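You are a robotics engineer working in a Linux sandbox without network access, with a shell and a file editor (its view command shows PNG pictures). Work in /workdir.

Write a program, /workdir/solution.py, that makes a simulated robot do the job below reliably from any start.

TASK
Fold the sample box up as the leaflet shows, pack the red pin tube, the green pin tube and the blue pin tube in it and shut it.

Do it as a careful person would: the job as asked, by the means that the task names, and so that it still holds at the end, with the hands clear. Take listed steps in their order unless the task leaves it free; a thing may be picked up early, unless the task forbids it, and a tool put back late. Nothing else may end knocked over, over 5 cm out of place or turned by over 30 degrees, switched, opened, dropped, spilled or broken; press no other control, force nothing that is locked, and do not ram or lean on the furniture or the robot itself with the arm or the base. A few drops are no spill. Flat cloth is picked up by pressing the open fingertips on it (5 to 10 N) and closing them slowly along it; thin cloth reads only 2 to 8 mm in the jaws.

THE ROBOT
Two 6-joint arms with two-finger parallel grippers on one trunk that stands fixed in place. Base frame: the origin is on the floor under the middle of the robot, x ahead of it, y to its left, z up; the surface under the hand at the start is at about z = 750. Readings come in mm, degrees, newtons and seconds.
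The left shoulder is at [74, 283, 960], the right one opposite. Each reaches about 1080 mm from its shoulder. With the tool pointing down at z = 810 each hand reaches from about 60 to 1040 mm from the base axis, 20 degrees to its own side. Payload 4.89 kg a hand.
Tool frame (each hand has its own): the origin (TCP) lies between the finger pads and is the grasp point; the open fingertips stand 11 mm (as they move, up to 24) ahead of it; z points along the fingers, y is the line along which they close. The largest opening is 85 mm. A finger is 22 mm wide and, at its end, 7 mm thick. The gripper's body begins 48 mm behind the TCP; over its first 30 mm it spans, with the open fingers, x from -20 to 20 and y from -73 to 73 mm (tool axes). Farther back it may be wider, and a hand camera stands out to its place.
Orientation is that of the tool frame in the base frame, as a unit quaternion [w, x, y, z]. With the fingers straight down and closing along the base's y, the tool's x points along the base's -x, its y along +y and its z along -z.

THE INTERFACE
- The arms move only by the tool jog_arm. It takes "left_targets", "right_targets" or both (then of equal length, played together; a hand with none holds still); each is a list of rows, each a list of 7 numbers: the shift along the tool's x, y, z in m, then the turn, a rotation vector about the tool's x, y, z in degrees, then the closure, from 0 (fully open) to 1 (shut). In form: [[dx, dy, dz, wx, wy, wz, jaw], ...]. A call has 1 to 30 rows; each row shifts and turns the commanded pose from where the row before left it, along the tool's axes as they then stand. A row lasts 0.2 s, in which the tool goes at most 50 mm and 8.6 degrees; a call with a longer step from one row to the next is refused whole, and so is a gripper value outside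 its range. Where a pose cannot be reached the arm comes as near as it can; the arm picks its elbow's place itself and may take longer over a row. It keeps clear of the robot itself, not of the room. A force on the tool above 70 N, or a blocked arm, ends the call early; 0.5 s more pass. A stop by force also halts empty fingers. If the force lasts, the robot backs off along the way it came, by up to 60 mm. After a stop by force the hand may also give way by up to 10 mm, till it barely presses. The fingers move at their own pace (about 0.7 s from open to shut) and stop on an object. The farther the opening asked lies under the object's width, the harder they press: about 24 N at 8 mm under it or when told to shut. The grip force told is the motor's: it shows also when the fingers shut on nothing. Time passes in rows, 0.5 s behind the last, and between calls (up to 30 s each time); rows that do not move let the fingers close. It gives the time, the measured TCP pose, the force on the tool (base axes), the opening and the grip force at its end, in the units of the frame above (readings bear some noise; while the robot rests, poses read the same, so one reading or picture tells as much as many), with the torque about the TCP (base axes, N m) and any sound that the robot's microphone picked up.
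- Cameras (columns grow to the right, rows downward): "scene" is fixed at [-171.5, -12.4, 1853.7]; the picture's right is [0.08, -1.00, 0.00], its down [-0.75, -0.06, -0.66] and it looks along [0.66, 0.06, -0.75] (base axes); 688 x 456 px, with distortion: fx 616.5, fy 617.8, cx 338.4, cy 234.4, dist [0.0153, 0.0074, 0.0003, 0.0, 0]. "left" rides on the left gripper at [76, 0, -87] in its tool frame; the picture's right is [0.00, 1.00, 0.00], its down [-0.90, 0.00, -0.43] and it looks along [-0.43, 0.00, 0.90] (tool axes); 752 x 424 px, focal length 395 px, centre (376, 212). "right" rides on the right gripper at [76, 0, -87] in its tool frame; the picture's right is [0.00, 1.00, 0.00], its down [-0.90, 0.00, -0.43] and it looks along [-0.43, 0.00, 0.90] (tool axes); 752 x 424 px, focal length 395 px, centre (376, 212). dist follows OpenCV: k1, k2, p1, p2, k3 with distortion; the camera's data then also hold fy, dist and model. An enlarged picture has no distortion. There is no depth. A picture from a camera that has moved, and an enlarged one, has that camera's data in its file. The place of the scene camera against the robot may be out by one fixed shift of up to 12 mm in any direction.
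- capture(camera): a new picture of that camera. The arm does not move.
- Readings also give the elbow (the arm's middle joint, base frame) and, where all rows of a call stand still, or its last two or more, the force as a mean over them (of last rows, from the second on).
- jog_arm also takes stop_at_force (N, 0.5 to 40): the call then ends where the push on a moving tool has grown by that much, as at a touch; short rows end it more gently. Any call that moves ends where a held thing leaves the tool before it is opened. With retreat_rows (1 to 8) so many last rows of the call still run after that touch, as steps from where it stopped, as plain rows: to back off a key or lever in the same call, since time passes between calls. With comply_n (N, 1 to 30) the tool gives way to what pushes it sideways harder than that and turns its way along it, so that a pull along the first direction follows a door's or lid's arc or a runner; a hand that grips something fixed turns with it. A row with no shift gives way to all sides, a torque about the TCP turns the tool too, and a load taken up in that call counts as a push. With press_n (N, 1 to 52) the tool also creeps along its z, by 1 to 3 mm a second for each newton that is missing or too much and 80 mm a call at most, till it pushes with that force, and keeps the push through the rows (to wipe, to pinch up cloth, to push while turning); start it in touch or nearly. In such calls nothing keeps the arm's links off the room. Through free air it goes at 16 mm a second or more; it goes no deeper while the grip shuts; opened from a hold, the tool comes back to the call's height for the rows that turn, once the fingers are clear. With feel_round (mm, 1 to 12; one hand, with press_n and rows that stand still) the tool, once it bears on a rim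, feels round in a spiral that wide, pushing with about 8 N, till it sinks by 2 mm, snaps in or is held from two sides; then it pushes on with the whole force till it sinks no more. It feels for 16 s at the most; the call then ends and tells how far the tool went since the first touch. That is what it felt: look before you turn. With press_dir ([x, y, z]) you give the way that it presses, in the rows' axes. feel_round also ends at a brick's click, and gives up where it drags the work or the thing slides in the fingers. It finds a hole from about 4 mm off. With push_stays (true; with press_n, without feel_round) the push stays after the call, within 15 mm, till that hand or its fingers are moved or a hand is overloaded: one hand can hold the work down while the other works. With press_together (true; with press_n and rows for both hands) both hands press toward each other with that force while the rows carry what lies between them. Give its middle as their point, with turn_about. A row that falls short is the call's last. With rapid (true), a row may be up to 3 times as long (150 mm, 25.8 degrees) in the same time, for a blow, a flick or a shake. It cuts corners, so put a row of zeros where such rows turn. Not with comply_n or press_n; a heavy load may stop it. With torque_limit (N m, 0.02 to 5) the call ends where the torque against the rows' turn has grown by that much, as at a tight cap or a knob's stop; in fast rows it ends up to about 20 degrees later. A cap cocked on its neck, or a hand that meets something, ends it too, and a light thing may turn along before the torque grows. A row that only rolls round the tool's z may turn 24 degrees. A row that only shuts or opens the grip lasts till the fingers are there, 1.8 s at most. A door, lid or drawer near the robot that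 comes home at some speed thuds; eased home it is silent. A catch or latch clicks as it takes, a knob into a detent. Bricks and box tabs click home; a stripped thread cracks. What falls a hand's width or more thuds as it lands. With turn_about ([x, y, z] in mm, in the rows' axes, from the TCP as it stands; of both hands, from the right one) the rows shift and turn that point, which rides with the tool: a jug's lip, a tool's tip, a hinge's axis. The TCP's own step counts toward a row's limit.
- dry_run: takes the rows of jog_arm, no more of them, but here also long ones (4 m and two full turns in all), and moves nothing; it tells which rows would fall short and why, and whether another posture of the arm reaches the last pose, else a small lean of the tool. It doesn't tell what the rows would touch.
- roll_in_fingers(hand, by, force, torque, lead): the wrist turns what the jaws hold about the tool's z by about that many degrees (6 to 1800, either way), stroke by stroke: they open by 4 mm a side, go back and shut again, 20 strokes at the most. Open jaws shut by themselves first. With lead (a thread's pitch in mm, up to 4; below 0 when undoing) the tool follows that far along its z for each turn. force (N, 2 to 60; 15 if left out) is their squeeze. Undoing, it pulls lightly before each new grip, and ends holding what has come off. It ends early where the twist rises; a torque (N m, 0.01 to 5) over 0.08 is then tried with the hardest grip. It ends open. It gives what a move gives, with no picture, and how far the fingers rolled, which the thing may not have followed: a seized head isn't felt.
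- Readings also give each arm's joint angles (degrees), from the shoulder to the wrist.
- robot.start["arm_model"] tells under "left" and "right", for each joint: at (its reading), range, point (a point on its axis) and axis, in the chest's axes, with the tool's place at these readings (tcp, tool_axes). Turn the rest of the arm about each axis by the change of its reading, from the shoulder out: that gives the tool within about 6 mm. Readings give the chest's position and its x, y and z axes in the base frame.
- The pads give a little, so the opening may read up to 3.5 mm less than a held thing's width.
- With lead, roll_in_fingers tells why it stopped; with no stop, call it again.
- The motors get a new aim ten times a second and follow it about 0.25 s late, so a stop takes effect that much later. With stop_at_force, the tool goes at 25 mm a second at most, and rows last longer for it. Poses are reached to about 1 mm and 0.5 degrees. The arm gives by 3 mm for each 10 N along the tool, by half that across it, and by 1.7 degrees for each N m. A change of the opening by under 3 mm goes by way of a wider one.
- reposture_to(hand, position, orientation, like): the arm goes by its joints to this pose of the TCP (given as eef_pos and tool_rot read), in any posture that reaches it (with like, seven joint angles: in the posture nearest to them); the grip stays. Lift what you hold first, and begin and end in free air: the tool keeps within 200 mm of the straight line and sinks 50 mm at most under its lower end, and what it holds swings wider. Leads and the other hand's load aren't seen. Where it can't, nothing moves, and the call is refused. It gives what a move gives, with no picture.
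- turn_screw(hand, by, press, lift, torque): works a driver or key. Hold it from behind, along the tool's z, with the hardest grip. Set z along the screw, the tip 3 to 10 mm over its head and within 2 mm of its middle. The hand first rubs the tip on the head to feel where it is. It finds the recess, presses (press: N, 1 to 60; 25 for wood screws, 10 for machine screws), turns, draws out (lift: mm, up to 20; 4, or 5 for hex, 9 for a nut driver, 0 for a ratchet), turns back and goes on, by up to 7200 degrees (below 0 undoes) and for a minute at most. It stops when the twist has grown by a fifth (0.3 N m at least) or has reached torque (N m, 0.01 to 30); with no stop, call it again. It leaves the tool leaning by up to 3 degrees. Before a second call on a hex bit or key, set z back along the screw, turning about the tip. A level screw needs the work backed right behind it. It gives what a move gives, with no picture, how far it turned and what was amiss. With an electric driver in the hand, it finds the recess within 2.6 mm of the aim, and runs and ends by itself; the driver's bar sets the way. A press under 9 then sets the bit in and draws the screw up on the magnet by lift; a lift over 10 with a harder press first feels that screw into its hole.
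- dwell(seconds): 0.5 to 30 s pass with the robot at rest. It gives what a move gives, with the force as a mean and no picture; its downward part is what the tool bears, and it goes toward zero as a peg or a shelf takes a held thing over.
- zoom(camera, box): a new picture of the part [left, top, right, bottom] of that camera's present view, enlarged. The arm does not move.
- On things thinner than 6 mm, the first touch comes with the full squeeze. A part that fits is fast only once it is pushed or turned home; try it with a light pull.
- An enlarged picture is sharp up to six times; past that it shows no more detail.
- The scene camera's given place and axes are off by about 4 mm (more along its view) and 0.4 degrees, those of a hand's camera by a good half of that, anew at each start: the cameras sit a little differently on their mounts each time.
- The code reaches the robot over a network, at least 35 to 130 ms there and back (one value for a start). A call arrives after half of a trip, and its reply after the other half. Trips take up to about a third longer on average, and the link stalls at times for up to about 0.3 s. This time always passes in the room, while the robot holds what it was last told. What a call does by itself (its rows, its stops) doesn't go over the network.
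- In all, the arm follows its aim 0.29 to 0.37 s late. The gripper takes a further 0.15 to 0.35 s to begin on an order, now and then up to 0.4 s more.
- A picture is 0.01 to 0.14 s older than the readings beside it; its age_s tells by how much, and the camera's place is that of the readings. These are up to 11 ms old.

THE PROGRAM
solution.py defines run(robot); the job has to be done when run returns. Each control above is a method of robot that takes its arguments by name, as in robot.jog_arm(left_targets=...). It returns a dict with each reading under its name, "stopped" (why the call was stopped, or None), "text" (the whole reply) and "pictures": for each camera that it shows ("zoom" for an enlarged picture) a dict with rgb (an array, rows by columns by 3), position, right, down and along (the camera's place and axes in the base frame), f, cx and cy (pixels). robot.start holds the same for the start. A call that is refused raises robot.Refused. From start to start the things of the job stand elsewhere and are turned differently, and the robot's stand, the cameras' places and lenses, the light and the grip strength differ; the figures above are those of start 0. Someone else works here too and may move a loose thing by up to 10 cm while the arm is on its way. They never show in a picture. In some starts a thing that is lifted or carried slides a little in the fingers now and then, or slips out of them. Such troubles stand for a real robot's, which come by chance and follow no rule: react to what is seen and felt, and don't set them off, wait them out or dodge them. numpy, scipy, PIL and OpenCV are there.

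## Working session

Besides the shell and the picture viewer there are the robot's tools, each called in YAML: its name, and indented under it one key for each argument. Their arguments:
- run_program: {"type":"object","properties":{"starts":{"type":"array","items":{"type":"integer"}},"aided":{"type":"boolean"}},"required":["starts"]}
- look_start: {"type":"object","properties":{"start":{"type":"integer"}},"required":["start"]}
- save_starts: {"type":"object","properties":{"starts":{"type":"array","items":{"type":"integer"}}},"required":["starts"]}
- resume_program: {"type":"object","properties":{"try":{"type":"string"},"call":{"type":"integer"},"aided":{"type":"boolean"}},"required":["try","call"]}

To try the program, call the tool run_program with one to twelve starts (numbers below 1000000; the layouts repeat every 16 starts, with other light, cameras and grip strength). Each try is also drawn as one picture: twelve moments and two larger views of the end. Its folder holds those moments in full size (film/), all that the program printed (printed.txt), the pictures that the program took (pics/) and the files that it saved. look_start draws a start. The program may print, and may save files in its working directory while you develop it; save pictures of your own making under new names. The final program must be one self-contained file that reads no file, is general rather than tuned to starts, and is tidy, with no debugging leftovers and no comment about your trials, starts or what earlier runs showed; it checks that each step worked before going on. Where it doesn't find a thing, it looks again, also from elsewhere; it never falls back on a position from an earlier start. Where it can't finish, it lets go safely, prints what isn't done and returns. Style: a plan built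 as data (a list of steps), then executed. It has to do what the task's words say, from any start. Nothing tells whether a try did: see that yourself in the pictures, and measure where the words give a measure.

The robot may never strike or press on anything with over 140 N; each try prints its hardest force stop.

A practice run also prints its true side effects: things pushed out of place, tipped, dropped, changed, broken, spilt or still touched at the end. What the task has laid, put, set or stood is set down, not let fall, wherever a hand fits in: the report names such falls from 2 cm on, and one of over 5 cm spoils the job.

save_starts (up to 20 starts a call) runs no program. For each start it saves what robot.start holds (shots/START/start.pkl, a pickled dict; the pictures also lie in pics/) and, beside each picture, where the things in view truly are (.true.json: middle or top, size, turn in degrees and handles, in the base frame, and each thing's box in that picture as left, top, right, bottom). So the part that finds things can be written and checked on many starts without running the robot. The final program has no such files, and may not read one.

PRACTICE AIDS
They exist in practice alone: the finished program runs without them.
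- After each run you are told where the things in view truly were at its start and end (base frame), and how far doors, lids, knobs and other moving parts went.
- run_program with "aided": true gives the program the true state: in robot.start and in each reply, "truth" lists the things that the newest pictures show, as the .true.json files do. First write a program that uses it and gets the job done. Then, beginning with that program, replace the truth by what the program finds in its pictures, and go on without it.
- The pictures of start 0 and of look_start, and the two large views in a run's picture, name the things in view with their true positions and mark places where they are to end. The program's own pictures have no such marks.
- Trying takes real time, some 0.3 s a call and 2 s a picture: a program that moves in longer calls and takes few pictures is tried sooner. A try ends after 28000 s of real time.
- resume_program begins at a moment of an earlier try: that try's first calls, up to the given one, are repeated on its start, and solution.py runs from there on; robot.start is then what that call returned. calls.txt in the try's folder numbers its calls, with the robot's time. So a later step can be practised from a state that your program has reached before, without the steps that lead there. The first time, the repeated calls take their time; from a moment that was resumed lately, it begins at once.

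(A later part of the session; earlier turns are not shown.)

```bash
cd /workdir; sed -n 1,420p src/p5.py
```

```text
# ---------------------------------------------------------------- the job

SURVEYS = ({"left": (640, 260, 1220), "right": (340, -130, 1230)},
           {"left": (380, 150, 1250), "right": (560, -330, 1230)},
           {"left": (620, 450, 1230), "right": (640, -60, 1200)})
WORKSPACE_MIDDLE, WORKSPACE_RADIUS = (700, 50), 350
# Points of the box that one of the named hands has to reach, and the greatest yaw that suits the wrists.
Needs = namedtuple("Needs", "points yaw")
TRAY_REACH = Needs(((["right"], 40, 30), (["left"], 150, -80), (["left"], 150, 90)), -15)
LID_REACH = Needs(((["right"], 60, 150), (["left"], 0, 320), (["left", "right"], 190, 155)), 10)
FINGER_ROOM = np.array([(0, -168, 0), (163, 0, 0), (-163, 0, 0)])
TUBE_LINE = np.linspace((-TUBE_LENGTH / 2, 0, 0), (TUBE_LENGTH / 2, 0, 0), 17)
TUBE_GRIP = with_point_at(UP * 7, DOWN, TIP)
CARRY = RIM + 6
# A tube is lowered at the first y, let go at the second, where the fingers have room to open, and pushed to the third.
LANES = {"red": (-6, -6, -20), "green": (27, 27, 1), "blue": (34, 41, 25)}
WORK_DEPTH = 420.0
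LEAFLET_SKEW = 7.0  # how far the leaflet's foot may be out of line with the table's edges
LEAST_SPARE = 5.0

Cast = namedtuple("Cast", "score worker roll hold")


def distance_between(a, b):
    return np.linalg.norm(a[:3, 3] - b[:3, 3])


def displacement(a, b):
    """How far the corners of a box have moved."""
    corners = RIMS["base"][0]
    return np.linalg.norm(carried(a.frame, corners) - carried(b.frame, corners), axis=1).max()


class Bench:
    """What is known of the scene, and how to move and look about in it."""

    def __init__(self, robot):
        self.robot, self.arms = robot, Arms(robot)
        self.mounts = {hand: np.zeros(6) for hand in SIGN}
        self.box, self.leaflet, self.tubes = FLAT.at((*WORKSPACE_MIDDLE, 0)), None, {}
        self.table = None  # points, in the leaflet's frame, at which the table is known to be
        self.surveyed = False
        self.touched = {}  # creases that were worked on since the last look, with their folds before
        self.engaged = set()

    # moving

    def spare(self, hand, path):
        """The least spare to the arm's limits and to the leaflet along a path, and the spheres it sweeps."""
        postures = [posture(hand, m, gap) for m, gap in path]
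        spheres = np.vstack([p.spheres for p in postures])
        if abs(np.diff([p.roll for p in postures])).max(initial=0) > 120:
            return -np.inf, spheres
        room = self.leaflet.clearance(spheres) if self.leaflet else np.inf
        return min(room, *(p.margin for p in postures)), spheres

    def freedom(self, hand, path):
        spare, spheres = self.spare(hand, path)
        return min(spare, clearance(spheres, self.arms.spheres(OTHER[hand])))

    def best_roll(self, hand, path):
        return max(ROLLS, key=lambda roll: self.freedom(hand, placed(path, np.eye(4), roll)))

    def safe_height(self):
        return max(TABLE + RIM, self.box.points()[:, 2].max()) + 55

    def route(self, hand, goal, gap, height):
        """The first roomy way up, across and down, else the least tight one, and the room that it leaves."""
        start, options = self.arms.aim[hand], []
        ends = self.freedom(hand, [(start, self.arms.gap[hand])]), self.freedom(hand, [(goal, gap)])
        for via, rise in itertools.product(([], [ASIDE[hand]]), (0, 90, 180, 270)):
            first, last = (lifted(m, max(0, height + rise - m[2, 3])) for m in (start, goal))
            corners = [first] + via + [last, goal]
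            way = [m for a, b in zip(corners, corners[1:]) for m in glide(hand, a, b)]
            path = [(m, self.arms.gap[hand]) for m in glide(hand, start, first)] + [(m, gap) for m in [first] + way]
            room = self.freedom(hand, path)
            if room > min(-10, ends[0] - 5) and not self.arms.would_meet(hand, path):
                options.append((path, room))
                if room > min(30, *ends) - 5:
                    break
        return max(options, key=lambda option: option[1], default=(None, -np.inf))

    def go(self, hand, goal, gap, height=None, carrying=False):
        """Travels through free air. An idle hand that is in the way steps aside first."""
        if np.allclose(self.arms.aim[hand], goal, atol=0.02, rtol=0.004) and gap == self.arms.gap[hand]:
            return
        height = height or self.safe_height()
        self.engaged.add(hand)
        path, room = self.route(hand, goal, gap, height)
        if room < 15 and OTHER[hand] not in self.engaged:
            with suppress(Trouble):
                self.step_aside(OTHER[hand])
            path, room = self.route(hand, goal, gap, height)
        self.engaged.discard(hand)
        if not path:
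            raise Trouble(f"no free way for the {hand} hand")
        if not self.arms.move({hand: path + path[-1:] * 2}, 25 if carrying else 48, carrying=carrying):
            raise Trouble(f"the {hand} hand was stopped on its way: {self.arms.reading['stopped']}")
        self.arms.settle(hand)

    def step_aside(self, hand):
        self.go(hand, ASIDE[hand], OPEN)

    def land(self, hand, goal, gap, hover=40):
        """Travels to above the goal and feels its way down."""
        self.go(hand, lifted(goal, hover), gap)
        if distance_between(self.arms.aim[hand], lifted(goal, hover)) > 10:
            raise Trouble(f"the {hand} hand fell short")
        self.engaged.add(hand)
        if not self.arms.move({hand: [(goal, gap)]}, 5, stop_at_force=8):
            raise Trouble(f"the {hand} hand met something on its way down")

    def follow(self, paths, step=8, turn=8):
        if not self.arms.move(paths, step, turn):
            raise Trouble(f"a stroke was stopped: {self.arms.reading['stopped']}")

    def press(self, hand, touch, depth):
        self.land(hand, lifted(touch, 8), 0)
        self.follow({hand: [(lifted(touch, -depth), 0)] * 2}, 5)
        if abs(self.arms.force(hand)[2]) < 0.5 * depth:
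            raise Trouble(f"the {hand} hand found nothing to press on")

    def release(self, hand, height=35):
        self.arms.shift(hand, UP * height, 12)
        self.engaged.discard(hand)

    # looking

    def picture(self, hand):
        spheres = np.vstack([self.arms.spheres(side) for side in SIGN])
        return Picture(hand, self.robot.capture(camera=hand)["pictures"][hand], self.mounts, spheres)

    def vantage(self, hand, obstacles, swing=0):
        """A pose from which the hand's camera sees the box past the other arm."""
        target, card = (self.box.middle + self.box.frame[:3, 3]) / 2, self.box.points()[::20]
        options = []
        for turn, (out, up) in itertools.product(range(-100, 101, 20), ((230, 400), (330, 330))):
            offset = np.array([*(out * heading(180 - 56 * SIGN[hand] + turn)), up])
            m, eye = viewpoint(target, offset, 180), target + offset
            spare, spheres = self.spare(hand, [(m, OPEN)])
            rays = (card - eye) / np.linalg.norm(card - eye, axis=1, keepdims=True)
            past = np.linalg.norm(np.cross(rays[:, None], obstacles[:, :3] - eye), axis=2) > obstacles[:, 3] + 8
            room = min(spare, clearance(spheres, obstacles) - 15, 20)
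            options.append((5 * room + 150 * past.all(1).mean() - 0.3 * abs(turn - swing) - 0.2 * out, m))
        return max(options, key=lambda option: option[0])[1]

    def expect(self, folds):
        """Notes how creases should stand after a move; the next look finds out how they do."""
        self.touched = {**{name: self.box.angles[name] for name in folds}, **self.touched}
        self.box = self.box.folded(folds)

    def locate(self, pictures):
        """Updates the box's place and folds. Returns whether its outline fits the pictures."""
        guesses = [self.box] + [self.box.folded(self.touched)] * bool(self.touched)
        for radius in (0, 150):
            boxes = [refine_box(pictures, search_box(pictures, box, radius) if radius else box)[0] for box in guesses]
            shut = fit_lid(pictures, boxes[0]) if self.box.angles["lid"] > 60 else None
            box = shut or likeliest(pictures, [fit_folds(pictures, box, self.touched) for box in boxes])
            for _ in range(3):
                before, (box, share) = box, refine_box(pictures, shut or fit_folds(pictures, box, self.touched))
                if displacement(before, box) < 3:
                    break
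            if share >= 0.6:
                self.box, self.touched = box, {}
                return True
        return False

    def spot_tubes(self, pictures):
        for colour in COLOURS:
            sightings = [sighting for sighting in (find_tube(p, colour) for p in pictures) if sighting]
            if sightings and min(cost for _, cost in sightings) < 5.5:
                self.tubes[colour] = min(sightings, key=lambda sighting: sighting[1])[0]

    def look(self):
        """Looks at the box with both hands, from elsewhere too if it is not recognised."""
        for attempt, swing in enumerate((0, 40, -40)):
            views = {"left": self.vantage("left", posture("right", ASIDE["right"]).spheres, swing)}
            views["right"] = self.vantage("right", posture("left", views["left"], OPEN).spheres, swing)
            for hand in sorted(SIGN, key=lambda hand: -self.freedom(hand, [(views[hand], OPEN)])):
                self.go(hand, views[hand], OPEN)
            for hand in SIGN:
                self.go(hand, views[hand], OPEN)
            pictures = [self.picture(hand) for hand in SIGN]
            if self.locate(pictures):
                return pictures
            if attempt:
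                pictures = self.overview(attempt - 1)
                self.box = likeliest(pictures, [self.box, self.scan(pictures)])
        raise Trouble("the box is not recognised")

    def scan(self, pictures):
        """The likeliest place of the box in the whole workspace."""
        return refine_box(pictures, search_box(pictures, self.box.at((*WORKSPACE_MIDDLE, 0)), WORKSPACE_RADIUS))[0]

    def overview(self, attempt):
        for hand, position in SURVEYS[attempt % len(SURVEYS)].items():
            self.go(hand, pose(position, axes_of(-UP, -X_AXIS)), OPEN)
        return [self.picture(hand) for hand in SIGN]

    def survey(self, attempt):
        """Finds the blank, the leaflet and the tubes, and calibrates the cameras on the blank."""
        pictures = self.overview(attempt)
        self.box = self.scan(pictures)
        for hand, way in itertools.product(SIGN, (-1, 1)):
            toward = bearing(SHOULDER[hand] - self.box.middle)
            views = [viewpoint(self.box.middle, (*(back * heading(toward) + 90 * heading(behind)), 380), behind)
                     for behind in toward + way * np.arange(75, 0, -15) for back in (70, 140, 210)]
            self.step_aside(OTHER[hand])
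            self.go(hand, max(views, key=lambda m: min(self.freedom(hand, [(m, OPEN)]), 15)), OPEN)
            pictures.append(self.picture(hand))
        self.box = refine_box(pictures, self.box, calibrate=True)[0]
        pictures += self.look()
        self.box = refine_box(pictures, self.box, calibrate=True)[0]
        self.leaflet = find_leaflet(pictures, self.box)
        self.spot_tubes(pictures)
        if self.leaflet:
            foot = [(x * self.leaflet.half, -self.leaflet.DEPTH / 2, 0) for x in (-1, 1)]
            self.table = np.vstack([foot, seen_from(self.leaflet.frame, self.things())])[:, :2]
            self.surveyed = len(self.tubes) == len(COLOURS)

    def things(self):
        return np.vstack([self.box.points()] + [carried(tube, TUBE_LINE) for tube in self.tubes.values()])

    def feel_table(self, attempt):
        """Touches the table to learn how far it reaches toward the robot and to the right."""
        things, right = cKDTree(seen_from(self.leaflet.frame, self.things())), self.table[:, 0].min()
        stretches = [((right + 70, WORK_DEPTH, 0), (-40, WORK_DEPTH, 0), -Y_AXIS),
                     ((40, WORK_DEPTH, 0), (180, WORK_DEPTH, 0), -Y_AXIS),
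                     ((right - 70, 180, 0), (right - 70, 300, 0), X_AXIS)]
        for first, last, inward in stretches:
            for retreat in (0, 30, 60, 90):
                spots = np.linspace(first, last, 12) + retreat * inward
                spot = spots[things.query(spots)[0].clip(0, 45).argmax()]
                sure = (spot + FINGER_HALF_WIDTH * inward)[:2]
                if self.on_table(sure) or things.query(spot)[0] < 30:
                    break
                if self.touches(carried(self.leaflet.frame, spot)):
                    self.table = np.vstack([self.table, sure])
                    break

    def touches(self, point):
        touch = standing(point, axes_of(-UP, -X_AXIS))
        hand = max(SIGN, key=lambda side: posture(side, touch).margin)
        self.land(hand, lifted(touch, 8), 0)
        stopped = not self.arms.move({hand: [(lifted(touch, -10), 0)] * 2}, 3, stop_at_force=5)
        self.release(hand)
        return stopped

    def on_table(self, points, margin=0):
        """Whether points in the leaflet's frame are surely that far inside the table's edges."""
        normals = heading(np.add.outer((0, 90, 180, 270), np.linspace(-LEAFLET_SKEW, LEAFLET_SKEW, 5)).ravel())
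        return (points @ normals <= (self.table @ normals).max(0) - margin).all(-1)


class Job(Bench):
    """The actions of the plan and their checks."""

    def __init__(self, robot):
        super().__init__(robot)
        self.sides = ("left side", "right side")
        self.packed, self.carrying = {}, False

    def angle(self, *names):
        return sum(self.box.angles[name] for name in names)

    # two-handed strokes

    def cast(self, stroke):
        """Chooses the working hand, its roll and the pinning hand's pose that leave the most room."""
        frame, height = self.box.frame, self.safe_height()
        card = np.vstack([self.box.raised_points(), self.box.folded(stroke.folds).raised_points()])
        holds = [(frame @ m, tilt) for m, tilt in leaning_poses(stroke.spots, (15, 27, 40))]
        holds = [(m, tilt) for m, tilt in holds if hand_distance(lifted(m, 10 * (m[2, 3] > TABLE + RIM)), card) > 7.5]
        path = placed(some(sum(stroke.legs[:-1], [])[:4:3] + stroke.legs[-1], 14) + stroke.back[-1:], frame)
        above = [(lifted(m, max(0, height - m[2, 3])), gap) for m, gap in (path[0], path[-1])]
        best = Cast(-np.inf, None, None, None)
        for worker in SIGN:
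            pins = [(m, tilt, *self.spare(OTHER[worker], [(m, 0), (lifted(m, 70), 0)])) for m, tilt in holds]
            for roll in stroke.rolls:
                spare, swept = self.spare(worker, placed(above[:1] + path + above[1:], np.eye(4), roll))
                for hold, tilt, hold_spare, spheres in pins:
                    if min(spare, hold_spare) > LEAST_SPARE:
                        room = clearance(spheres[:len(spheres) // 2], swept)
                        score = min(room, 40) + min(room, 5) + 0.3 * min(spare, hold_spare, 30) - 0.3 * tilt
                        if room > -8 and score > best.score:
                            best = Cast(score, worker, roll, hold)
        return best

    def pin(self, stroke):
        """Pins the box, makes sure of its place, and brings the other hand to the start of the stroke."""
        _, worker, roll, hold = self.cast(stroke)
        if worker is None:
            raise Trouble("the fold is out of reach")
        view = self.vantage(worker, posture(OTHER[worker], hold).spheres)
        self.go(worker, view, OPEN)
        self.press(OTHER[worker], hold, stroke.press)
        self.go(worker, view, OPEN)
        seen = self.confirm(self.picture(worker))
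        if displacement(seen, self.box) > 2:
            self.box = seen
        start, gap = placed(stroke.legs[0], self.box.frame, roll)[0]
        self.land(worker, lifted(start, 4), gap, 25)
        return worker, roll

    def confirm(self, picture, play=10):
        """The box as one picture shows it, which must be near to where it was."""
        box = refine_box([picture], self.box)[0]
        span = round(6 * picture.focal / distance_between(picture.camera, box.frame))
        _, matched, _, in_view = match_outline(picture, box, span)
        if len(matched) <= 0.62 * in_view or displacement(box, self.box) > play:
            raise Trouble("the box is not where it was")
        return box

    def draw(self, stroke, worker, roll):
        """Follows the legs of a stroke. The box goes along as far as the pinning hand gives way."""
        self.expect(stroke.folds)
        for leg in stroke.legs:
            before = carried(self.arms.measured(OTHER[worker]), TIP)
            self.follow({worker: placed(leg, self.box.frame, roll)})
            give = carried(self.arms.measured(OTHER[worker]), TIP) - before
            self.box = self.box.at(self.box.place + give * (1, 1, 0))

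    def perform(self, stroke):
        worker, roll = self.pin(stroke)
        self.draw(stroke, worker, roll)
        if stroke.dwell:
            self.arms.wait(stroke.dwell)
        if stroke.back:
            self.follow({worker: placed(stroke.back, self.box.frame, roll)}, 15)
        self.go(worker, self.vantage(worker, self.arms.spheres(OTHER[worker])), OPEN)
        self.release(OTHER[worker])

    def side_stroke(self, name, attempt=0):
        return crease(name, self.angle(name), 148 + 8 * attempt * (self.angle(name) > 50), 15, 83, attempt)

    def fold_side(self, index, attempt):
        if index == attempt == 0:
            self.sides = sorted(self.sides, key=lambda name: -self.cast(self.side_stroke(name)).score)
        self.clear_away(carried(self.box.frame @ PANELS[self.sides[index]].hinge, [(45, 0, 0), (67, 0, 0)]))
        self.perform(self.side_stroke(self.sides[index], attempt))

    def fold_ear(self, name, attempt):
        self.perform(swing_ear(name, min(175, (155 if "front" in name else 170) + 10 * attempt)))

    def straighten_side(self, name, attempt):
        self.perform(straighten(name, 2 + attempt))

    def front_wall(self):
        return self.angle("front wall"), self.angle("wall top", "inner wall")

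    def stand_front_wall(self, attempt):
        self.perform(raise_front_wall(*self.front_wall(), attempt))

    def lock_front_wall(self, attempt):
        """Rolls the wall over and pinches it; the tabs click home as the other hand presses on its ridge."""
        stroke = roll_front_wall(*self.front_wall())
        worker, roll = self.pin(stroke)
        holder = OTHER[worker]
        if attempt == 0:
            self.arms.clicks = 0
        self.draw(stroke, worker, roll)
        self.arms.wait(1)
        if self.arms.opening(worker) < 5 * CARD:
            self.release(holder)
            self.press(holder, self.ridge_pose(holder), 22)
            for gap in (8, 0, 8, 12):
                if self.arms.clicks < 2:
                    self.arms.grip(worker, gap)
                    self.arms.wait(1)
            self.release(holder, 40)
            self.step_aside(holder)
        self.follow({worker: placed(stroke.back, self.box.frame, roll)})
        self.release(worker, 70)
        self.release(holder)

    def is_locked(self):
        return self.arms.clicks > 0 and sum(self.front_wall()) > 250

    def ridge_pose(self, hand):
        """Where a hand presses on an end of the rolled wall, leaning away from the other one."""
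        def merit(m):
            crosswise = abs(m[:3, 2] @ self.box.frame[:3, 1])
            return min(self.freedom(hand, [(m, 0), (lifted(m, 50), 0)]), 20) - 30 * crosswise

        return max((self.box.frame @ m for m, _ in leaning_poses([(-76, RIDGE, RIM + 5)], (32,))), key=merit)

    # moving the box

    def reach(self, box, needs):
        return min(max(posture(hand, box.frame @ pose((x, y, 24), DOWN)).reach for hand in hands)
                   for hands, x, y in needs.points)

    def work_yaw(self, needs):
        """The lid points to the left along the leaflet's foot, as far as the wrists allow."""
        return min(bearing(self.leaflet.frame[:2, 0]) - 90, needs.yaw)

    def stations(self, needs):
        """Places for the box in front of the leaflet, the handiest first."""
        (right, _), (left, front) = self.table.min(0), self.table.max(0)
        yaw = self.work_yaw(needs)
        grid = itertools.product(np.arange(right + 110, left - 110, 15), np.arange(180, max(front - 85, 181), 20))
        boxes = [(self.box.at((*carried(self.leaflet.frame, (u, v, 0))[:2], yaw)), u, v) for u, v in grid]
        boxes.sort(key=lambda item: 0.1 * (abs(item[2] - 245) - item[1]) - min(self.reach(item[0], needs), 50))
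        return [box for box, _, _ in boxes]

    def at_station(self, needs):
        _, distance, _ = seen_from(self.leaflet.frame, self.box.frame[:3, 3])
        skew = wrap(self.box.place[2] - self.work_yaw(needs))
        return abs(skew) < 10 and distance > 172 and self.reach(self.box, needs) > 10

    def journey(self, goal, turn):
        """Places of the box on its way to the goal, kept off the leaflet while it turns."""
        boxes = []
        for share in np.linspace(0, 1, 6 + int(abs(turn) / 6)):
            middle = self.box.middle + (goal.middle - self.box.middle) * min(1, 2 * share)
            box = self.box.centred(middle, self.box.place[2] + turn * share)
            lack = min(20, 100 * share) - seen_from(self.leaflet.frame, box.points())[:, 1].min()
            boxes.append(box.centred(middle + self.leaflet.frame[:3, 1] * max(0, lack) * (share > 0), box.place[2]))
        return boxes
```

```bash
cd /workdir; sed -n 420,790p src/p5.py; cat /tmp/bash_jobs.1000/ed415e24f036/stdout; ps aux | grep python | head
```

```text
    def haul(self, goal, grips):
        """The hand, grip and journey with the most spare that take the box to the goal by one of its walls."""
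        turn, options = wrap(goal.place[2] - self.box.place[2]), []
        for turn in [turn] + [turn - 360 * np.sign(turn)] * int(abs(turn) > 110):
            boxes = self.journey(goal, turn)
            for hand, grip, roll in itertools.product(SIGN, grips, ROLLS):
                path = [(box.frame @ grip @ roll, 35) for box in boxes]
                spare = self.spare(hand, placed(path[:1], pose(UP * 60)) + path)[0]
                options.append((min(spare, 30) - 0.01 * abs(turn), hand, grip @ roll, boxes))
        return max(options, key=lambda option: option[0], default=(-np.inf, None, None, None))

    def drag(self, hand, grip, boxes, gap, lift):
        self.step_aside(OTHER[hand])
        self.land(hand, boxes[0].frame @ grip, gap + 22)
        self.arms.grip(hand, gap)
        self.box = boxes[-1]
        self.follow({hand: [(lifted(box.frame @ grip, lift), gap) for box in boxes] + [(self.box.frame @ grip, gap)]},
                    15, 6)
        self.arms.grip(hand, gap + 18)
        self.release(hand, 50)

    def bring(self, needs, attempt):
        """Lays aside the tubes that are in the way or, if there are none, drags the box to a station by a wall."""
        if self.is_locked():
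            gap, lift, grips = 7, 0, [with_point_at((0, RIDGE, 27), DOWN, TIP)]
        else:
            astride_side = with_point_at((1, 0, 14), axes_of(-UP, Y_AXIS), TIP)
            gap, lift, grips = 0, 2, [PANELS[name].hinge @ astride_side for name in self.sides if self.angle(name) > 65]
        for goal in self.stations(needs)[:60]:
            spare, hand, grip, boxes = self.haul(goal, grips)
            if spare < LEAST_SPARE:
                continue
            zone = np.vstack([box.points() for box in boxes] + [carried(goal.frame, FINGER_ROOM)])
            if self.parking(zone) is not None:
                if not self.clear_away(zone):
                    self.drag(hand, grip, boxes, gap, lift)
                return
        raise Trouble("there is no room to work on the box")

    # tubes

    def parking(self, zone):
        """New places for the tubes that lie in a zone, or None if the table has no room for them."""
        zone, moves = cKDTree(zone[:, :2]), {}
        places = {colour: tube for colour, tube in self.tubes.items() if colour not in self.packed}
        in_the_way = [colour for colour, tube in places.items()
                      if zone.query(carried(tube, TUBE_LINE)[:, :2])[0].min() < 28]
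        if not in_the_way:
            return moves
        grid = itertools.product(*(np.arange(a, b, 12) for a, b in zip(self.table.min(0), self.table.max(0))), (0, 90))
        spots = [self.leaflet.frame @ spot for spot in itertools.starmap(planar, grid)
                 if self.on_table(carried(spot, TUBE_LINE[1:-1])[:, :2], 12).all()]
        lines = np.array([carried(spot, TUBE_LINE) for spot in spots])
        rooms = zone.query(lines[..., :2], distance_upper_bound=200)[0].min(1).clip(0, 120)
        off_card = cKDTree(self.box.points()).query(lines, distance_upper_bound=20)[0].min(1) > 20
        for colour in in_the_way:
            others = cKDTree(np.vstack([carried(m, TUBE_LINE) for c, m in places.items() if c != colour] + [UP]))
            free = np.flatnonzero((rooms > 38) & off_card & (others.query(lines)[0].min(1) > 43))
            free = sorted(free, key=lambda i: 0.3 * distance_between(spots[i], places[colour]) - rooms[i])
            spot = next((spots[i] for i in free if self.leaflet.clearance(np.c_[lines[i], np.zeros(17)]) > 40
                         and self.carrier(places[colour], spots[i])[0] > 15), None)
            if spot is None:
                return None
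            places[colour] = moves[colour] = spot
        return moves

    def clear_away(self, zone):
        """Moves the tubes out of a zone. Returns whether there were any."""
        moves = self.parking(zone)
        if moves is None:
            raise Trouble("there is no room to lay the tubes aside")
        for colour, spot in moves.items():
            self.carry(colour, spot, spot, 36)
        return bool(moves)

    def carrier(self, tube, place):
        """The spare, hand and grip with which a tube is best taken to a place."""
        options = []
        for hand, roll in itertools.product(SIGN, ROLLS):
            ends = [self.spare(hand, [(lifted(m @ TUBE_GRIP @ roll, z), 40) for z in (0, 90)])[0]
                    for m in (tube, place, place @ ROLLS[1])]
            twist = abs(posture(hand, tube @ TUBE_GRIP @ roll).roll)
            options.append((min(ends[0], max(ends[1:]), 40) - 0.01 * twist, hand, TUBE_GRIP @ roll))
        return max(options, key=lambda option: option[0] - 3 * SIGN[option[1]])

    def inspect(self, hand, colour):
        """Looks at a tube from close above, following it if it is not where it was."""
        for attempt in range(6):
            if colour not in self.tubes:
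                self.spot_tubes(self.overview(attempt))
                continue
            tube = self.tubes.pop(colour)
            hovers = [lifted(tube @ TUBE_GRIP @ roll @ pose(X_AXIS * 25), 90) for roll in ROLLS]
            self.step_aside(OTHER[hand])
            self.go(hand, min(hovers, key=lambda m: abs(posture(hand, m).roll)), OPEN)
            picture = self.picture(hand)
            sighting = find_tube(picture, colour)
            if sighting and cKDTree(self.box.points()).query(sighting[0][:3, 3])[0] < 8:
                sighting = find_tube(picture, colour, TABLE + CARD)
            if sighting:
                self.tubes[colour] = sighting[0]
                if distance_between(sighting[0], tube) < 15:
                    return picture
        raise Trouble(f"the {colour} tube is not found")

    def pick(self, colour, place):
        hand = self.carrier(self.tubes[colour], place)[1] if colour in self.tubes else "right"
        self.inspect(hand, colour)
        tube = self.tubes[colour]
        spare, hand, grip = self.carrier(tube, place)
        if spare < 0:
            raise Trouble(f"the {colour} tube is out of reach")
        self.step_aside(OTHER[hand])
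        self.land(hand, tube @ grip, 36 if tube[2, 3] == TABLE else 24, 30)
        self.arms.grip(hand, 0)
        self.carrying = True
        self.follow({hand: [(lifted(tube @ grip, TABLE + CARRY - tube[2, 3]), 0)] * 2}, 10)
        if not self.holds_tube(hand):
            raise Trouble(f"the {colour} tube is not in the hand")
        return hand, grip

    def holds_tube(self, hand):
        return self.carrying and self.arms.gap[hand] == 0 and abs(self.arms.opening(hand) - TUBE_WIDTH) < 5

    def hover(self, hand, grip, place):
        """Takes a held tube to above a place. Returns which way round it will lie there."""
        def merit(roll):
            m = place @ roll @ grip
            twist = posture(hand, m).roll - posture(hand, self.arms.aim[hand]).roll
            return min(self.spare(hand, [(m, 24)])[0], 15) - 0.01 * abs(twist)

        roll = max(ROLLS, key=merit)
        above = lifted(place @ roll @ grip, TABLE + CARRY - place[2, 3])
        self.go(hand, above, 0, above[2, 3], carrying=True)
        if not self.holds_tube(hand):
            raise Trouble("a tube slipped out of the hand")
        return roll

    def lower(self, hand, goal):
        self.follow({hand: [(lifted(goal, (self.arms.aim[hand] - goal)[2, 3]), 0)]})
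        self.arms.move({hand: [(lifted(goal, -0.5), 0)]}, 5, stop_at_force=8)
        if self.arms.measured(hand)[2, 3] > goal[2, 3] + 12:
            raise Trouble("a tube met something on its way down")

    def carry(self, colour, landing, place, gap):
        """Lowers a tube at the landing and slides it to its place, or else takes it back. Returns a picture of it."""
        hand, grip = self.pick(colour, place)
        try:
            roll = self.hover(hand, grip, landing)
            if place[2, 3] > TABLE:
                self.confirm(self.picture(hand), 7)
            self.lower(hand, landing @ roll @ grip)
        except Trouble:
            if self.holds_tube(hand):
                self.hover(hand, grip, self.tubes[colour])
            raise
        self.tubes[colour] = place @ roll
        self.follow({hand: [(self.tubes[colour] @ grip, 0)] * 2}, 4)
        self.arms.grip(hand, gap)
        self.carrying = False
        self.release(hand, 50)
        return self.inspect(hand, colour)

    def lane(self, y):
        return self.box.frame @ planar(0, y, z=CARD)

    def note_packed(self, colour, picture):
        into_box = np.linalg.inv(self.confirm(picture, 15).frame)
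        sightings = {other: find_tube(picture, other, TABLE + CARD) for other in (*self.packed, colour)}
        self.packed.update({other: into_box @ sighting[0] for other, sighting in sightings.items() if sighting})

    def pack(self, colour, attempt):
        if colour in self.packed:
            self.tubes[colour] = self.box.frame @ self.packed.pop(colour)
        self.note_packed(colour, self.carry(colour, *map(self.lane, LANES[colour][:2]), 28))

    def shove(self, stance, gap, first, last):
        """Pushes toward the front wall, from the first y to the last. The stance is relative to what is pushed."""
        start, end = (self.lane(y) @ stance for y in (first, last))
        _, hand, grip = self.carrier(start, end)
        self.step_aside(OTHER[hand])
        self.land(hand, start @ grip, gap)
        self.follow({hand: [(m @ grip, gap) for m in (end, end, end, start)]}, 4)
        self.release(hand, 50)

    def revisit(self, colour):
        """Finds out anew where a tube lies in the box."""
        tube = self.tubes[colour] = self.box.frame @ self.packed[colour]
        self.note_packed(colour, self.inspect(self.carrier(tube, tube)[1], colour))

    def close_up(self, colour, attempt):
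        """The edges of two spread fingers keep the tube square to the box."""
        if attempt:
            self.revisit(colour)
        first, last = self.rearmost(colour) + 7, LANES[colour][2] - attempt
        self.shove(planar(0, TUBE_WIDTH / 2 + FINGER_HALF_WIDTH, 90), 52, first, last)
        self.revisit(colour)

    def tuck_ear(self, name, attempt):
        """The back of a finger takes a back ear out of the way of the back wall."""
        self.expect({name: 90})
        self.shove(planar(60 * np.sign(PANELS[name].hinge[0, 3]), FINGER_PROFILE[-1][0]), 0, 72, 46 - 3 * attempt)

    def is_packed(self, colour):
        """The tube lies on the base, clear of where the wings will come."""
        if colour not in self.packed:
            return False
        x, y, _ = abs(carried(self.packed[colour], TUBE_LINE)).max(0)
        return x < TUBE_LENGTH / 2 + 4 and y < HALF_WIDTH - CARD

    def rearmost(self, colour):
        return carried(self.packed[colour], TUBE_LINE)[:, 1].max()

    def is_in_lane(self, colour):
        return self.rearmost(colour) < LANES[colour][2] + 8

    # the lid

    def fold_on_lid(self, name, top, dwell, rest, attempt):
        """Folds a wing or the flap, farther and longer if it has sprung back too far before."""
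        more = attempt * (self.angle(name) > rest / 2)
        self.perform(crease(name, self.angle(name), min(180, top + 10 * more), dwell + 3 * more, rest, attempt))

    def take_lid(self):
        """Gets an open hand behind the lid, with the back wall upright. Returns that hand and its roll."""
        stroke = bring_lid_over()
        if self.angle("back wall", "lid") < 135:
            hand, roll = self.pin(stroke)
            self.follow({hand: placed(stroke.legs[0], self.box.frame, roll)}, 15)
            self.release(OTHER[hand], 25)
            self.arms.shift(OTHER[hand], -80 * self.box.frame[:3, 1], 25)
        else:
            hand, (end, gap) = "left", placed(stroke.legs[0], self.box.frame)[-1]
            self.step_aside(OTHER[hand])
            roll = self.best_roll(hand, [(end, gap)])
            self.land(hand, end @ roll, gap)
        return hand, roll

    def shut_lid(self, attempt):
        """One hand holds the lid ajar, the other bends the flap in behind the front wall, and both go down."""
        rear, roll = self.take_lid()
        front, hinge = OTHER[rear], self.box.frame @ BACK

        def lid(*path):
            return placed(path, hinge, roll)

        def flap(*stages):
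            return placed(itertools.starmap(bend_flap, stages), hinge, front_roll)

        self.follow({rear: lid(tip_lid(90, 46, 70), tip_lid(90, 56, 70), straddle_lid(28, 3), straddle_lid(22))})
        self.expect({"back wall": 90, "lid": 68})
        front_roll = self.best_roll(front, placed([bend_flap(17, 110)], hinge))
        self.land(front, *flap((24, 20, (-6, 8)))[0], 20)
        self.follow({front: flap((24, 20), (24, 40), (24, 55), (23, 70), (22, 85), (22, 100), (22, 116), (22, 116))}, 5)
        self.expect({"back wall": 88, "lid": 92, "flap": 88})
        self.follow({rear: lid(*map(straddle_lid, (21, 18, 14, 10, 3))),
                     front: flap((20, 115), (17, 112), (17, 112), (17, 112), (17, 112, (-5, 0)))}, 2, 2)
        self.follow({front: flap((17, 112, (-30, 3)))}, 5)
        self.follow({rear: lid(straddle_lid(-3))}, 3, 2)
        self.arms.wait(10 + 5 * attempt)
        self.follow({rear: [(self.arms.aim[rear] @ pose(UP * -back), OPEN) for back in (15, 30)]}, 3)
        self.engaged.clear()
        self.step_aside(rear)

    def is_shut(self):
        """The lid can only stay level with its wings and flap inside."""
        return self.angle("back wall") > 78 and self.angle("back wall", "lid") > 176

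    # letting go

    def let_go(self):
        """Sets down what a hand holds and takes both hands clear of the work."""
        for hand in SIGN:
            aim = self.arms.aim[hand]
            if self.holds_tube(hand):
                self.arms.move({hand: [(lifted(aim, TABLE + (TUBE_GRIP - aim)[2, 3]), 0)]}, 5, stop_at_force=8)
                self.arms.grip(hand, TUBE_WIDTH + 8)
            elif self.arms.opening(hand) > self.arms.gap[hand] + 1:
                self.arms.grip(hand, max(50, self.arms.opening(hand)))
        for hand in sorted(SIGN, key=lambda hand: -self.arms.aim[hand][2, 3]):
            if self.arms.aim[hand][2, 3] < self.safe_height():
                self.release(hand, 50)
        self.carrying = False
        self.engaged.clear()
        for hand in (*SIGN, *SIGN):
            with suppress(Trouble):
                self.step_aside(hand)


# ---------------------------------------------------------------- the plan

# The action is given the number of its attempt. It is repeated, with a fresh look each time, until done() holds.
# The setup is another step, which has to hold before each attempt.
Step = namedtuple("Step", "name action done setup tries", defaults=(None, 4))


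def build_plan(job):
    def folded(name, least):
        return lambda: job.angle(name) >= least

    def station(part, needs):
        return Step(f"bring the {part} within reach of both hands", partial(job.bring, needs),
                    partial(job.at_station, needs), tries=6)

    def side(index, which, setup):
        return Step(f"fold up the {which} side", partial(job.fold_side, index),
                    lambda: job.angle(job.sides[index]) >= 76, setup)

    def packing(colour):
        return [Step(f"pack the {colour} pin tube", partial(job.pack, colour), partial(job.is_packed, colour), tray, 6),
                Step(f"push the {colour} pin tube to the front", partial(job.close_up, colour),
                     partial(job.is_in_lane, colour))]

    tray, lid = station("tray", TRAY_REACH), station("lid", LID_REACH)
    ears = [name for name in PANELS if name.endswith("ear")]
    return [
        Step("find the blank, the leaflet and the tubes", job.survey, lambda: job.surveyed),
        Step("feel how far the table reaches", job.feel_table, lambda: bool(job.stations(TRAY_REACH))),
        side(0, "first", None),
        side(1, "second", tray),
        *(Step(f"fold in the {name}", partial(job.fold_ear, name), folded(name, 65), tray) for name in ears),
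        *(Step(f"straighten the {name}", partial(job.straighten_side, name), folded(name, 76), tray)
          for name in job.sides),
        Step("stand the front wall up", job.stand_front_wall, folded("front wall", 20), tray),
        Step("roll the front wall over the ears and lock its tabs", job.lock_front_wall, job.is_locked, tray, 6),
        *(step for colour in COLOURS for step in packing(colour)),
        *(Step(f"push in the {name}", partial(job.tuck_ear, name), folded(name, 86))
          for name in ears if "back" in name),
        *(Step(f"fold up the {name}", partial(job.fold_on_lid, name, 180, 1, 95), folded(name, 88), lid, 5)
          for name in ("left wing", "right wing")),
        Step("fold up the flap", partial(job.fold_on_lid, "flap", 118, 0, 57), folded("flap", 47), lid, 5),
        Step("raise the lid", lambda attempt: job.perform(raise_lid()), folded("back wall", 25), lid),
        Step("shut the lid with its wings and flap inside", job.shut_lid, job.is_shut)]


def guarded(job, step, action):
    """Runs an action. Returns whether it ended without trouble; if not, the hands have let go."""
    try:
        action()
    except (Trouble, job.robot.Refused) as trouble:
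        print(f"{step.name}: {trouble}")
        job.let_go()
        return False
    return True


def carry_out(job, step):
    for attempt in range(step.tries):
        if step.setup and not (step.setup.done() or carry_out(job, step.setup)):
            return False
        guarded(job, step, partial(step.action, attempt))
        seen = guarded(job, step, job.look) or guarded(job, step, job.look)
        if seen and step.done():
            return True
        if job.surveyed and not seen:
            return False
    return False


def run(robot):
    job = Job(robot)
    plan = build_plan(job)
    while plan and carry_out(job, plan[0]):
        print("done:", plan.pop(0).name)
    for step in plan:
        print("not done:", step.name)
    job.let_go()
agent    10650  0.0  0.0   4320  2676 ?        S    00:15   0:00 grep python
```

```bash
cd /workdir/dev; cat v7.py; cat fk; awk 'length>120{print FILENAME": "FNR}' ../src/p?.py; timeout 500 ./fk 2>&1 | tail -30
```

```text
exec(open('data.py').read())
src=open(glob.glob('/workdir/runs/060_start0/solution.py')[0]).read()
import textwrap
exec(textwrap.dedent(src[src.index('    def locate(self'):src.index('    def spot_tubes')])); old=locate
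out=[]
for r in sys.argv[2:]:
    S=shots('060_start'+r)
    for i in range(1,len(S)-1):
        if S[i]['why'].startswith('look') and S[i-1]['why'].startswith('pin') and S[i]['box'][1]!=S[i-1]['box'][1]:
            ps=[pic(S[i]),pic(S[i+1])]; tb=true_box(S[i+1]); a0=S[i-1]['box'][1]; t={k:a0[k] for k,v in S[i]['box'][1].items() if v!=a0[k]}; res=[]
            for fn in (old,Job.locate):
                j=Job.__new__(Job); j.box=Box(*S[i]['box']); j.touched=dict(t); t0=time.process_time(); ok=fn(j,ps)
                res.append((ok,{k:j.box.angles[k]-tb.angles[k] for k in t},np.linalg.norm((j.box.place-tb.place)[:2]),time.process_time()-t0))
            out.append((r,S[i]['call'],S[i]['step'],res))
pickle.dump(out,open(sys.argv[1],'wb'))
cd /workdir/dev; (python3 fake.py 0 1 2 3 4 5 6 7 > /tmp/f1 2>&1 &  python3 fake.py 8 9 10 11 12 13 14 15 > /tmp/f2 2>&1; wait); cat /tmp/f1 /tmp/f2 | sed -E 's/<<shut the lid with its wings and flap inside \[[0-9]+\. -3\.\]>>//; s/\.//g' | cut -c1-330
0 T-380 T40 T-520 L50 R35 L50 pr drag l [682 132 -50] R50 R45 L42 L19 L35 L50 R50 R50 <<stand the front wall up [52 -2]>> R32 ridge-88/21 pr FAILED push the red pin tube to the front | t660 n227 cpu25
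1 T-261 T40 T-401 L50 None-inf L50 pr pr drag l [690 123 -47] R50 R45 L42 L17 L35 L50 R50 R50 R32 ridge-88/21 pr FAILED push the red pin tube to the front | t671 n235 cpu24
2 T-294 T154 T-459 L50 R50 L50 pr drag l [696 103 -15] L35 R40 L42 R18 L30 L50 R43 R50 R30 ridge-88/21 pr FAILED push the red pin tube to the front | t705 n238 cpu22
3 T-185 T-325 R50 L50 R50 pr pr drag l [635 193 -49] R50 R45 L42 L23 L35 L50 R50 R50 R32 ridge-88/21 pr FAILED push the red pin tube to the front | t663 n231 cpu21
4 T-312 T103 T-452 R50 None-inf pr R50 pr drag l [686 134 -46] R50 R45 L42 L16 L35 L50 R50 R50 R32 ridge-88/21 pr FAILED push the red pin tube to the front | t693 n238 cpu25
5 T-233 T40 T-373 L50 R44 L50 R44 R45 L42 L17 L35 L50 R50 R50 R32 ridge-88/21 pr FAILED push the red pin tube to the front | t609 n204 cpu18
6 T-344 T154 T-484 L50 R50 L50 pr drag l [681 127 -45] R50 R45 L42 R15 L35 L50 R50 R50 R32 ridge-88/21 pr FAILED push the red pin tube to the front | t682 n231 cpu20
7 T-289 T116 T-454 L50 R50 L50 pr pr drag l [687 120 -45] R50 R45 L42 R15 L35 L50 R50 R50 R32 ridge-88/21 pr FAILED push the red pin tube to the front | t694 n239 cpu14
8 T-302 T167 T-442 L44 None-inf L44 pr pr drag l [686 138 -47] R50 R45 L42 L17 L35 L50 R50 R50 R32 ridge-88/21 pr FAILED push the red pin tube to the front | t681 n236 cpu24
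10 T-287 T40 T-427 None-inf L46 L46 pr pr drag l [691 124 -44] L50 R45 L42 R15 L35 L50 R50 R50 R32 ridge-88/21 pr FAILED push the red pin tube to the front | t682 n235 cpu25
11 T-317 T40 T-457 L50 L38 L50 drag l [631 186 -51] R50 R45 L42 L24 L35 L50 R50 R50 R32 ridge-88/21 pr FAILED push the red pin tube to the front | t621 n212 cpu20
12 T-323 T39 T-463 R50 None-inf R50 pr pr pr drag l [635  11 -43] R50 R45 L42 R18 L35 L50 R50 R50 R32 ridge-88/21 pr FAILED push the red pin tube to the front | t720 n252 cpu24
13 T-321 T39 T-461 L50 None-inf L50 pr drag l [669 144 -45] R50 R45 L42 L17 L35 L50 R50 R50 R32 ridge-88/21 pr FAILED push the red pin tube to the front | t654 n226 cpu23
14 T-319 T154 T-459 L50 R50 L50 pr drag l [668 126 -15] L41 R44 L42 R18 L33 L50 R46 R50 R31 ridge-88/21 pr FAILED push the red pin tube to the front | t685 n234 cpu20
15 T-314 T103 T-454 None-inf R50 R50 pr drag l [687 110 315] L50 R45 L42 R15 L35 L50 R50 R50 R32 ridge-88/21 pr FAILED push the red pin tube to the front | t666 n226 cpu21
```

```bash
cd /workdir/dev; cat /tmp/bash_jobs.1000/ed415e24f036/stdout | tail -50; cat fake.py
```

```text
('fold', 'side') 16 mean [6.4 6.3 2.6 6.9] max [85.3 85.3  3.7  9.3]
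('fold', 'front ear') 16 mean [0.8 0.7 1.5 3.1] max [1.8 1.8 1.9 3.6]
('fold', 'back ear') 16 mean [7.1 7.2 1.4 3.1] max [101.6 101.6   1.7   3.6]
('straighten', 'side') 11 mean [2.2 2.3 2.4 6.4] max [7.5 7.5 2.7 7.6]
('stand', 'front wall') 9 mean [2.  1.6 3.  7.8] max [5.  4.7 3.5 9.4]
('stand', 'wall top') 9 mean [ 9.  10.3  3.   7.8] max [32.4 32.4  3.5  9.4]
('stand', 'inner wall') 9 mean [7.1 9.3 3.  7.8] max [28.2 28.2  3.5  9.4]
('roll', 'front wall') 8 mean [2.5 2.7 3.3 8. ] max [3.8 3.8 3.8 8.8]
('roll', 'wall top') 8 mean [ 9.7 16.6  3.3  8. ] max [16.8 26.9  3.8  8.8]
('roll', 'inner wall') 8 mean [ 7.1 11.8  3.3  8. ] max [19.3 21.5  3.8  8.8]
('fold', 'wing') 14 mean [49.1 49.1  2.1  3.7] max [98.3 98.3  3.3  4.8]
('fold', 'flap') 7 mean [43.1 43.   3.1  5.2] max [55.7 55.7  4.1  7.4]
('raise', 'back wall') 7 mean [36.4 34.9  6.6 14. ] max [51.  51.   7.4 16.4]
('raise', 'lid') 7 mean [ 4.5  5.7  6.6 14. ] max [ 6.4 15.4  7.4 16.4]
('shut', 'back wall') 20 mean [10.4  9.5  5.9 12.9] max [35.1 35.1  7.6 16.7]
('shut', 'lid') 20 mean [ 5.4  3.3  5.9 12.9] max [22.8  6.9  7.6 16.7]
('shut', 'flap') 20 mean [14.   7.5  5.9 12.9] max [48.7 15.   7.6 16.7]
import sys,pickle,glob,os,time,json
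exec(''.join(open(f'/workdir/src/p{i}.py').read() for i in range(1,6)))
from lay import layout
np.set_printoptions(precision=0, suppress=True, linewidth=200)
LF=pickle.load(open('leaflets.pkl','rb')) if os.path.exists('leaflets.pkl') else {}
class Fake:
    class Refused(Exception): pass
    def __init__(s):
        s.m={'left':pose((685,349,1077),axes_of(-UP,-X_AXIS)),'right':pose((556,-219,1037),axes_of(-UP,-X_AXIS))}; s.g=dict(left=85,right=85); s.t=0; s.n=0; s.worst=[99,99]
    def reading(s):
        r=dict(text='',stopped=None); s.n+=1
        for h in SIGN:
            q=Rotation.from_matrix(s.m[h][:3,:3]).as_quat(); r.update({h+'_eef_pos':s.m[h][:3,3].copy(),h+'_tool_rot':[q[3],*q[:3]],h+'_finger_gap':s.g[h],h+'_force':[0,0,30]})
        return r
    def dry_run(s,**k): return dict(text='')
    def dwell(s,seconds): s.t+=seconds; return s.reading()
    def jog_arm(s,left_targets=None,right_targets=None,**kw):
        T={h:t for h,t in (('left',left_targets),('right',right_targets)) if t}
        for i in range(len(left_targets or right_targets)):
            for h,t in T.items():
                r=np.array(t[i]); assert np.linalg.norm(r[:3])<=.05 and np.linalg.norm(r[3:6])<=8.6
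                s.m[h]=s.m[h]@pose(r[:3]*1000,spin(r[3:6])); s.m[h][2,3]=max(s.m[h][2,3],773 if kw.get('stop_at_force')==5 else 0); s.g[h]=85*(1-r[6])
            if i%2==0:
                P=[posture(h,s.m[h],s.g[h]) for h in SIGN]; s.worst=np.minimum(s.worst,[min(p.margin for p in P),clearance(P[0].spheres,P[1].spheres)])
            s.t+=.2
        s.t+=.6; return s.reading()
_J=Job
refine_box=lambda p,b:(b,1)
find_tube=lambda p,c,z:(job.tubes[c],0)
class Job(_J):
    def look(s): s.picture=lambda h:None; s.locate=lambda p:True; s.spot_tubes=lambda p:None; return super().look()
    def confirm(s,*a): return s.box
    def touches(s,p): super().touches(p); LOG.append('T%d'%seen_from(s.leaflet.frame,p)[0]); return True
    def ridge_pose(s,h): m=super().ridge_pose(h); LOG.append('ridge%d/%d'%(seen_from(s.box.frame,m[:3,3])[0],s.freedom(h,[(m,0)]))); return m
    def picture(s,h): pass
    def holds_tube(s,h): return True
    def is_locked(s): return sum(s.front_wall())>250
    def survey(s,n):
        s.surveyed=True; s.overview(0); b=T['sample box']; s.box=FLAT.at((*b['centre'][:2],b['yaw']))
        s.tubes={c:planar(*T[c+' pin tube']['centre'][:2],T[c+' pin tube']['yaw']+180,TABLE) if c+' pin tube' in T else planar(450,-200,0,TABLE) for c in COLOURS}
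        s.leaflet=Leaflet.__new__(Leaflet); s.leaflet.__dict__=LF[S]
        foot = [(x * s.leaflet.half, -s.leaflet.DEPTH / 2, 0) for x in (-1, 1)]
        s.table = np.vstack([foot, seen_from(s.leaflet.frame, s.things())])[:, :2]
    def inspect(s,h,c): return s.tubes[c]
    def in_hand(s,hand,colour,grip): return grip
    def cast(s,st):
        c=super().cast(st); LOG.append(f"{c.worker and c.worker[0].upper()}{c.score:.0f}"); return c
    def drag(s,h,g,b,*a): LOG.append(f'drag {h[0]} {b[-1].place}'); super().drag(h,g,b,*a)
    def pick(s,c,*a): r=super().pick(c,*a); LOG.append('p'+r[0][0]); return r
for S in (map(int,sys.argv[1:]) if sys.argv[1:] else sorted(LF)):
    if S not in LF: continue
    T=layout(S); r=Fake(); job=Job(r); LOG=[]; t0=time.time()
    for st in build_plan(job):
        r.worst=[99,99]; ok=carry_out(job,st)
        if min(r.worst)<0: LOG.append(f'<<{st.name} {r.worst}>>')
        if not ok: LOG.append('FAILED '+st.name); break
    print(S,' '.join(LOG),f'| t{r.t:.0f} n{r.n} cpu{time.time()-t0:.0f}')
```

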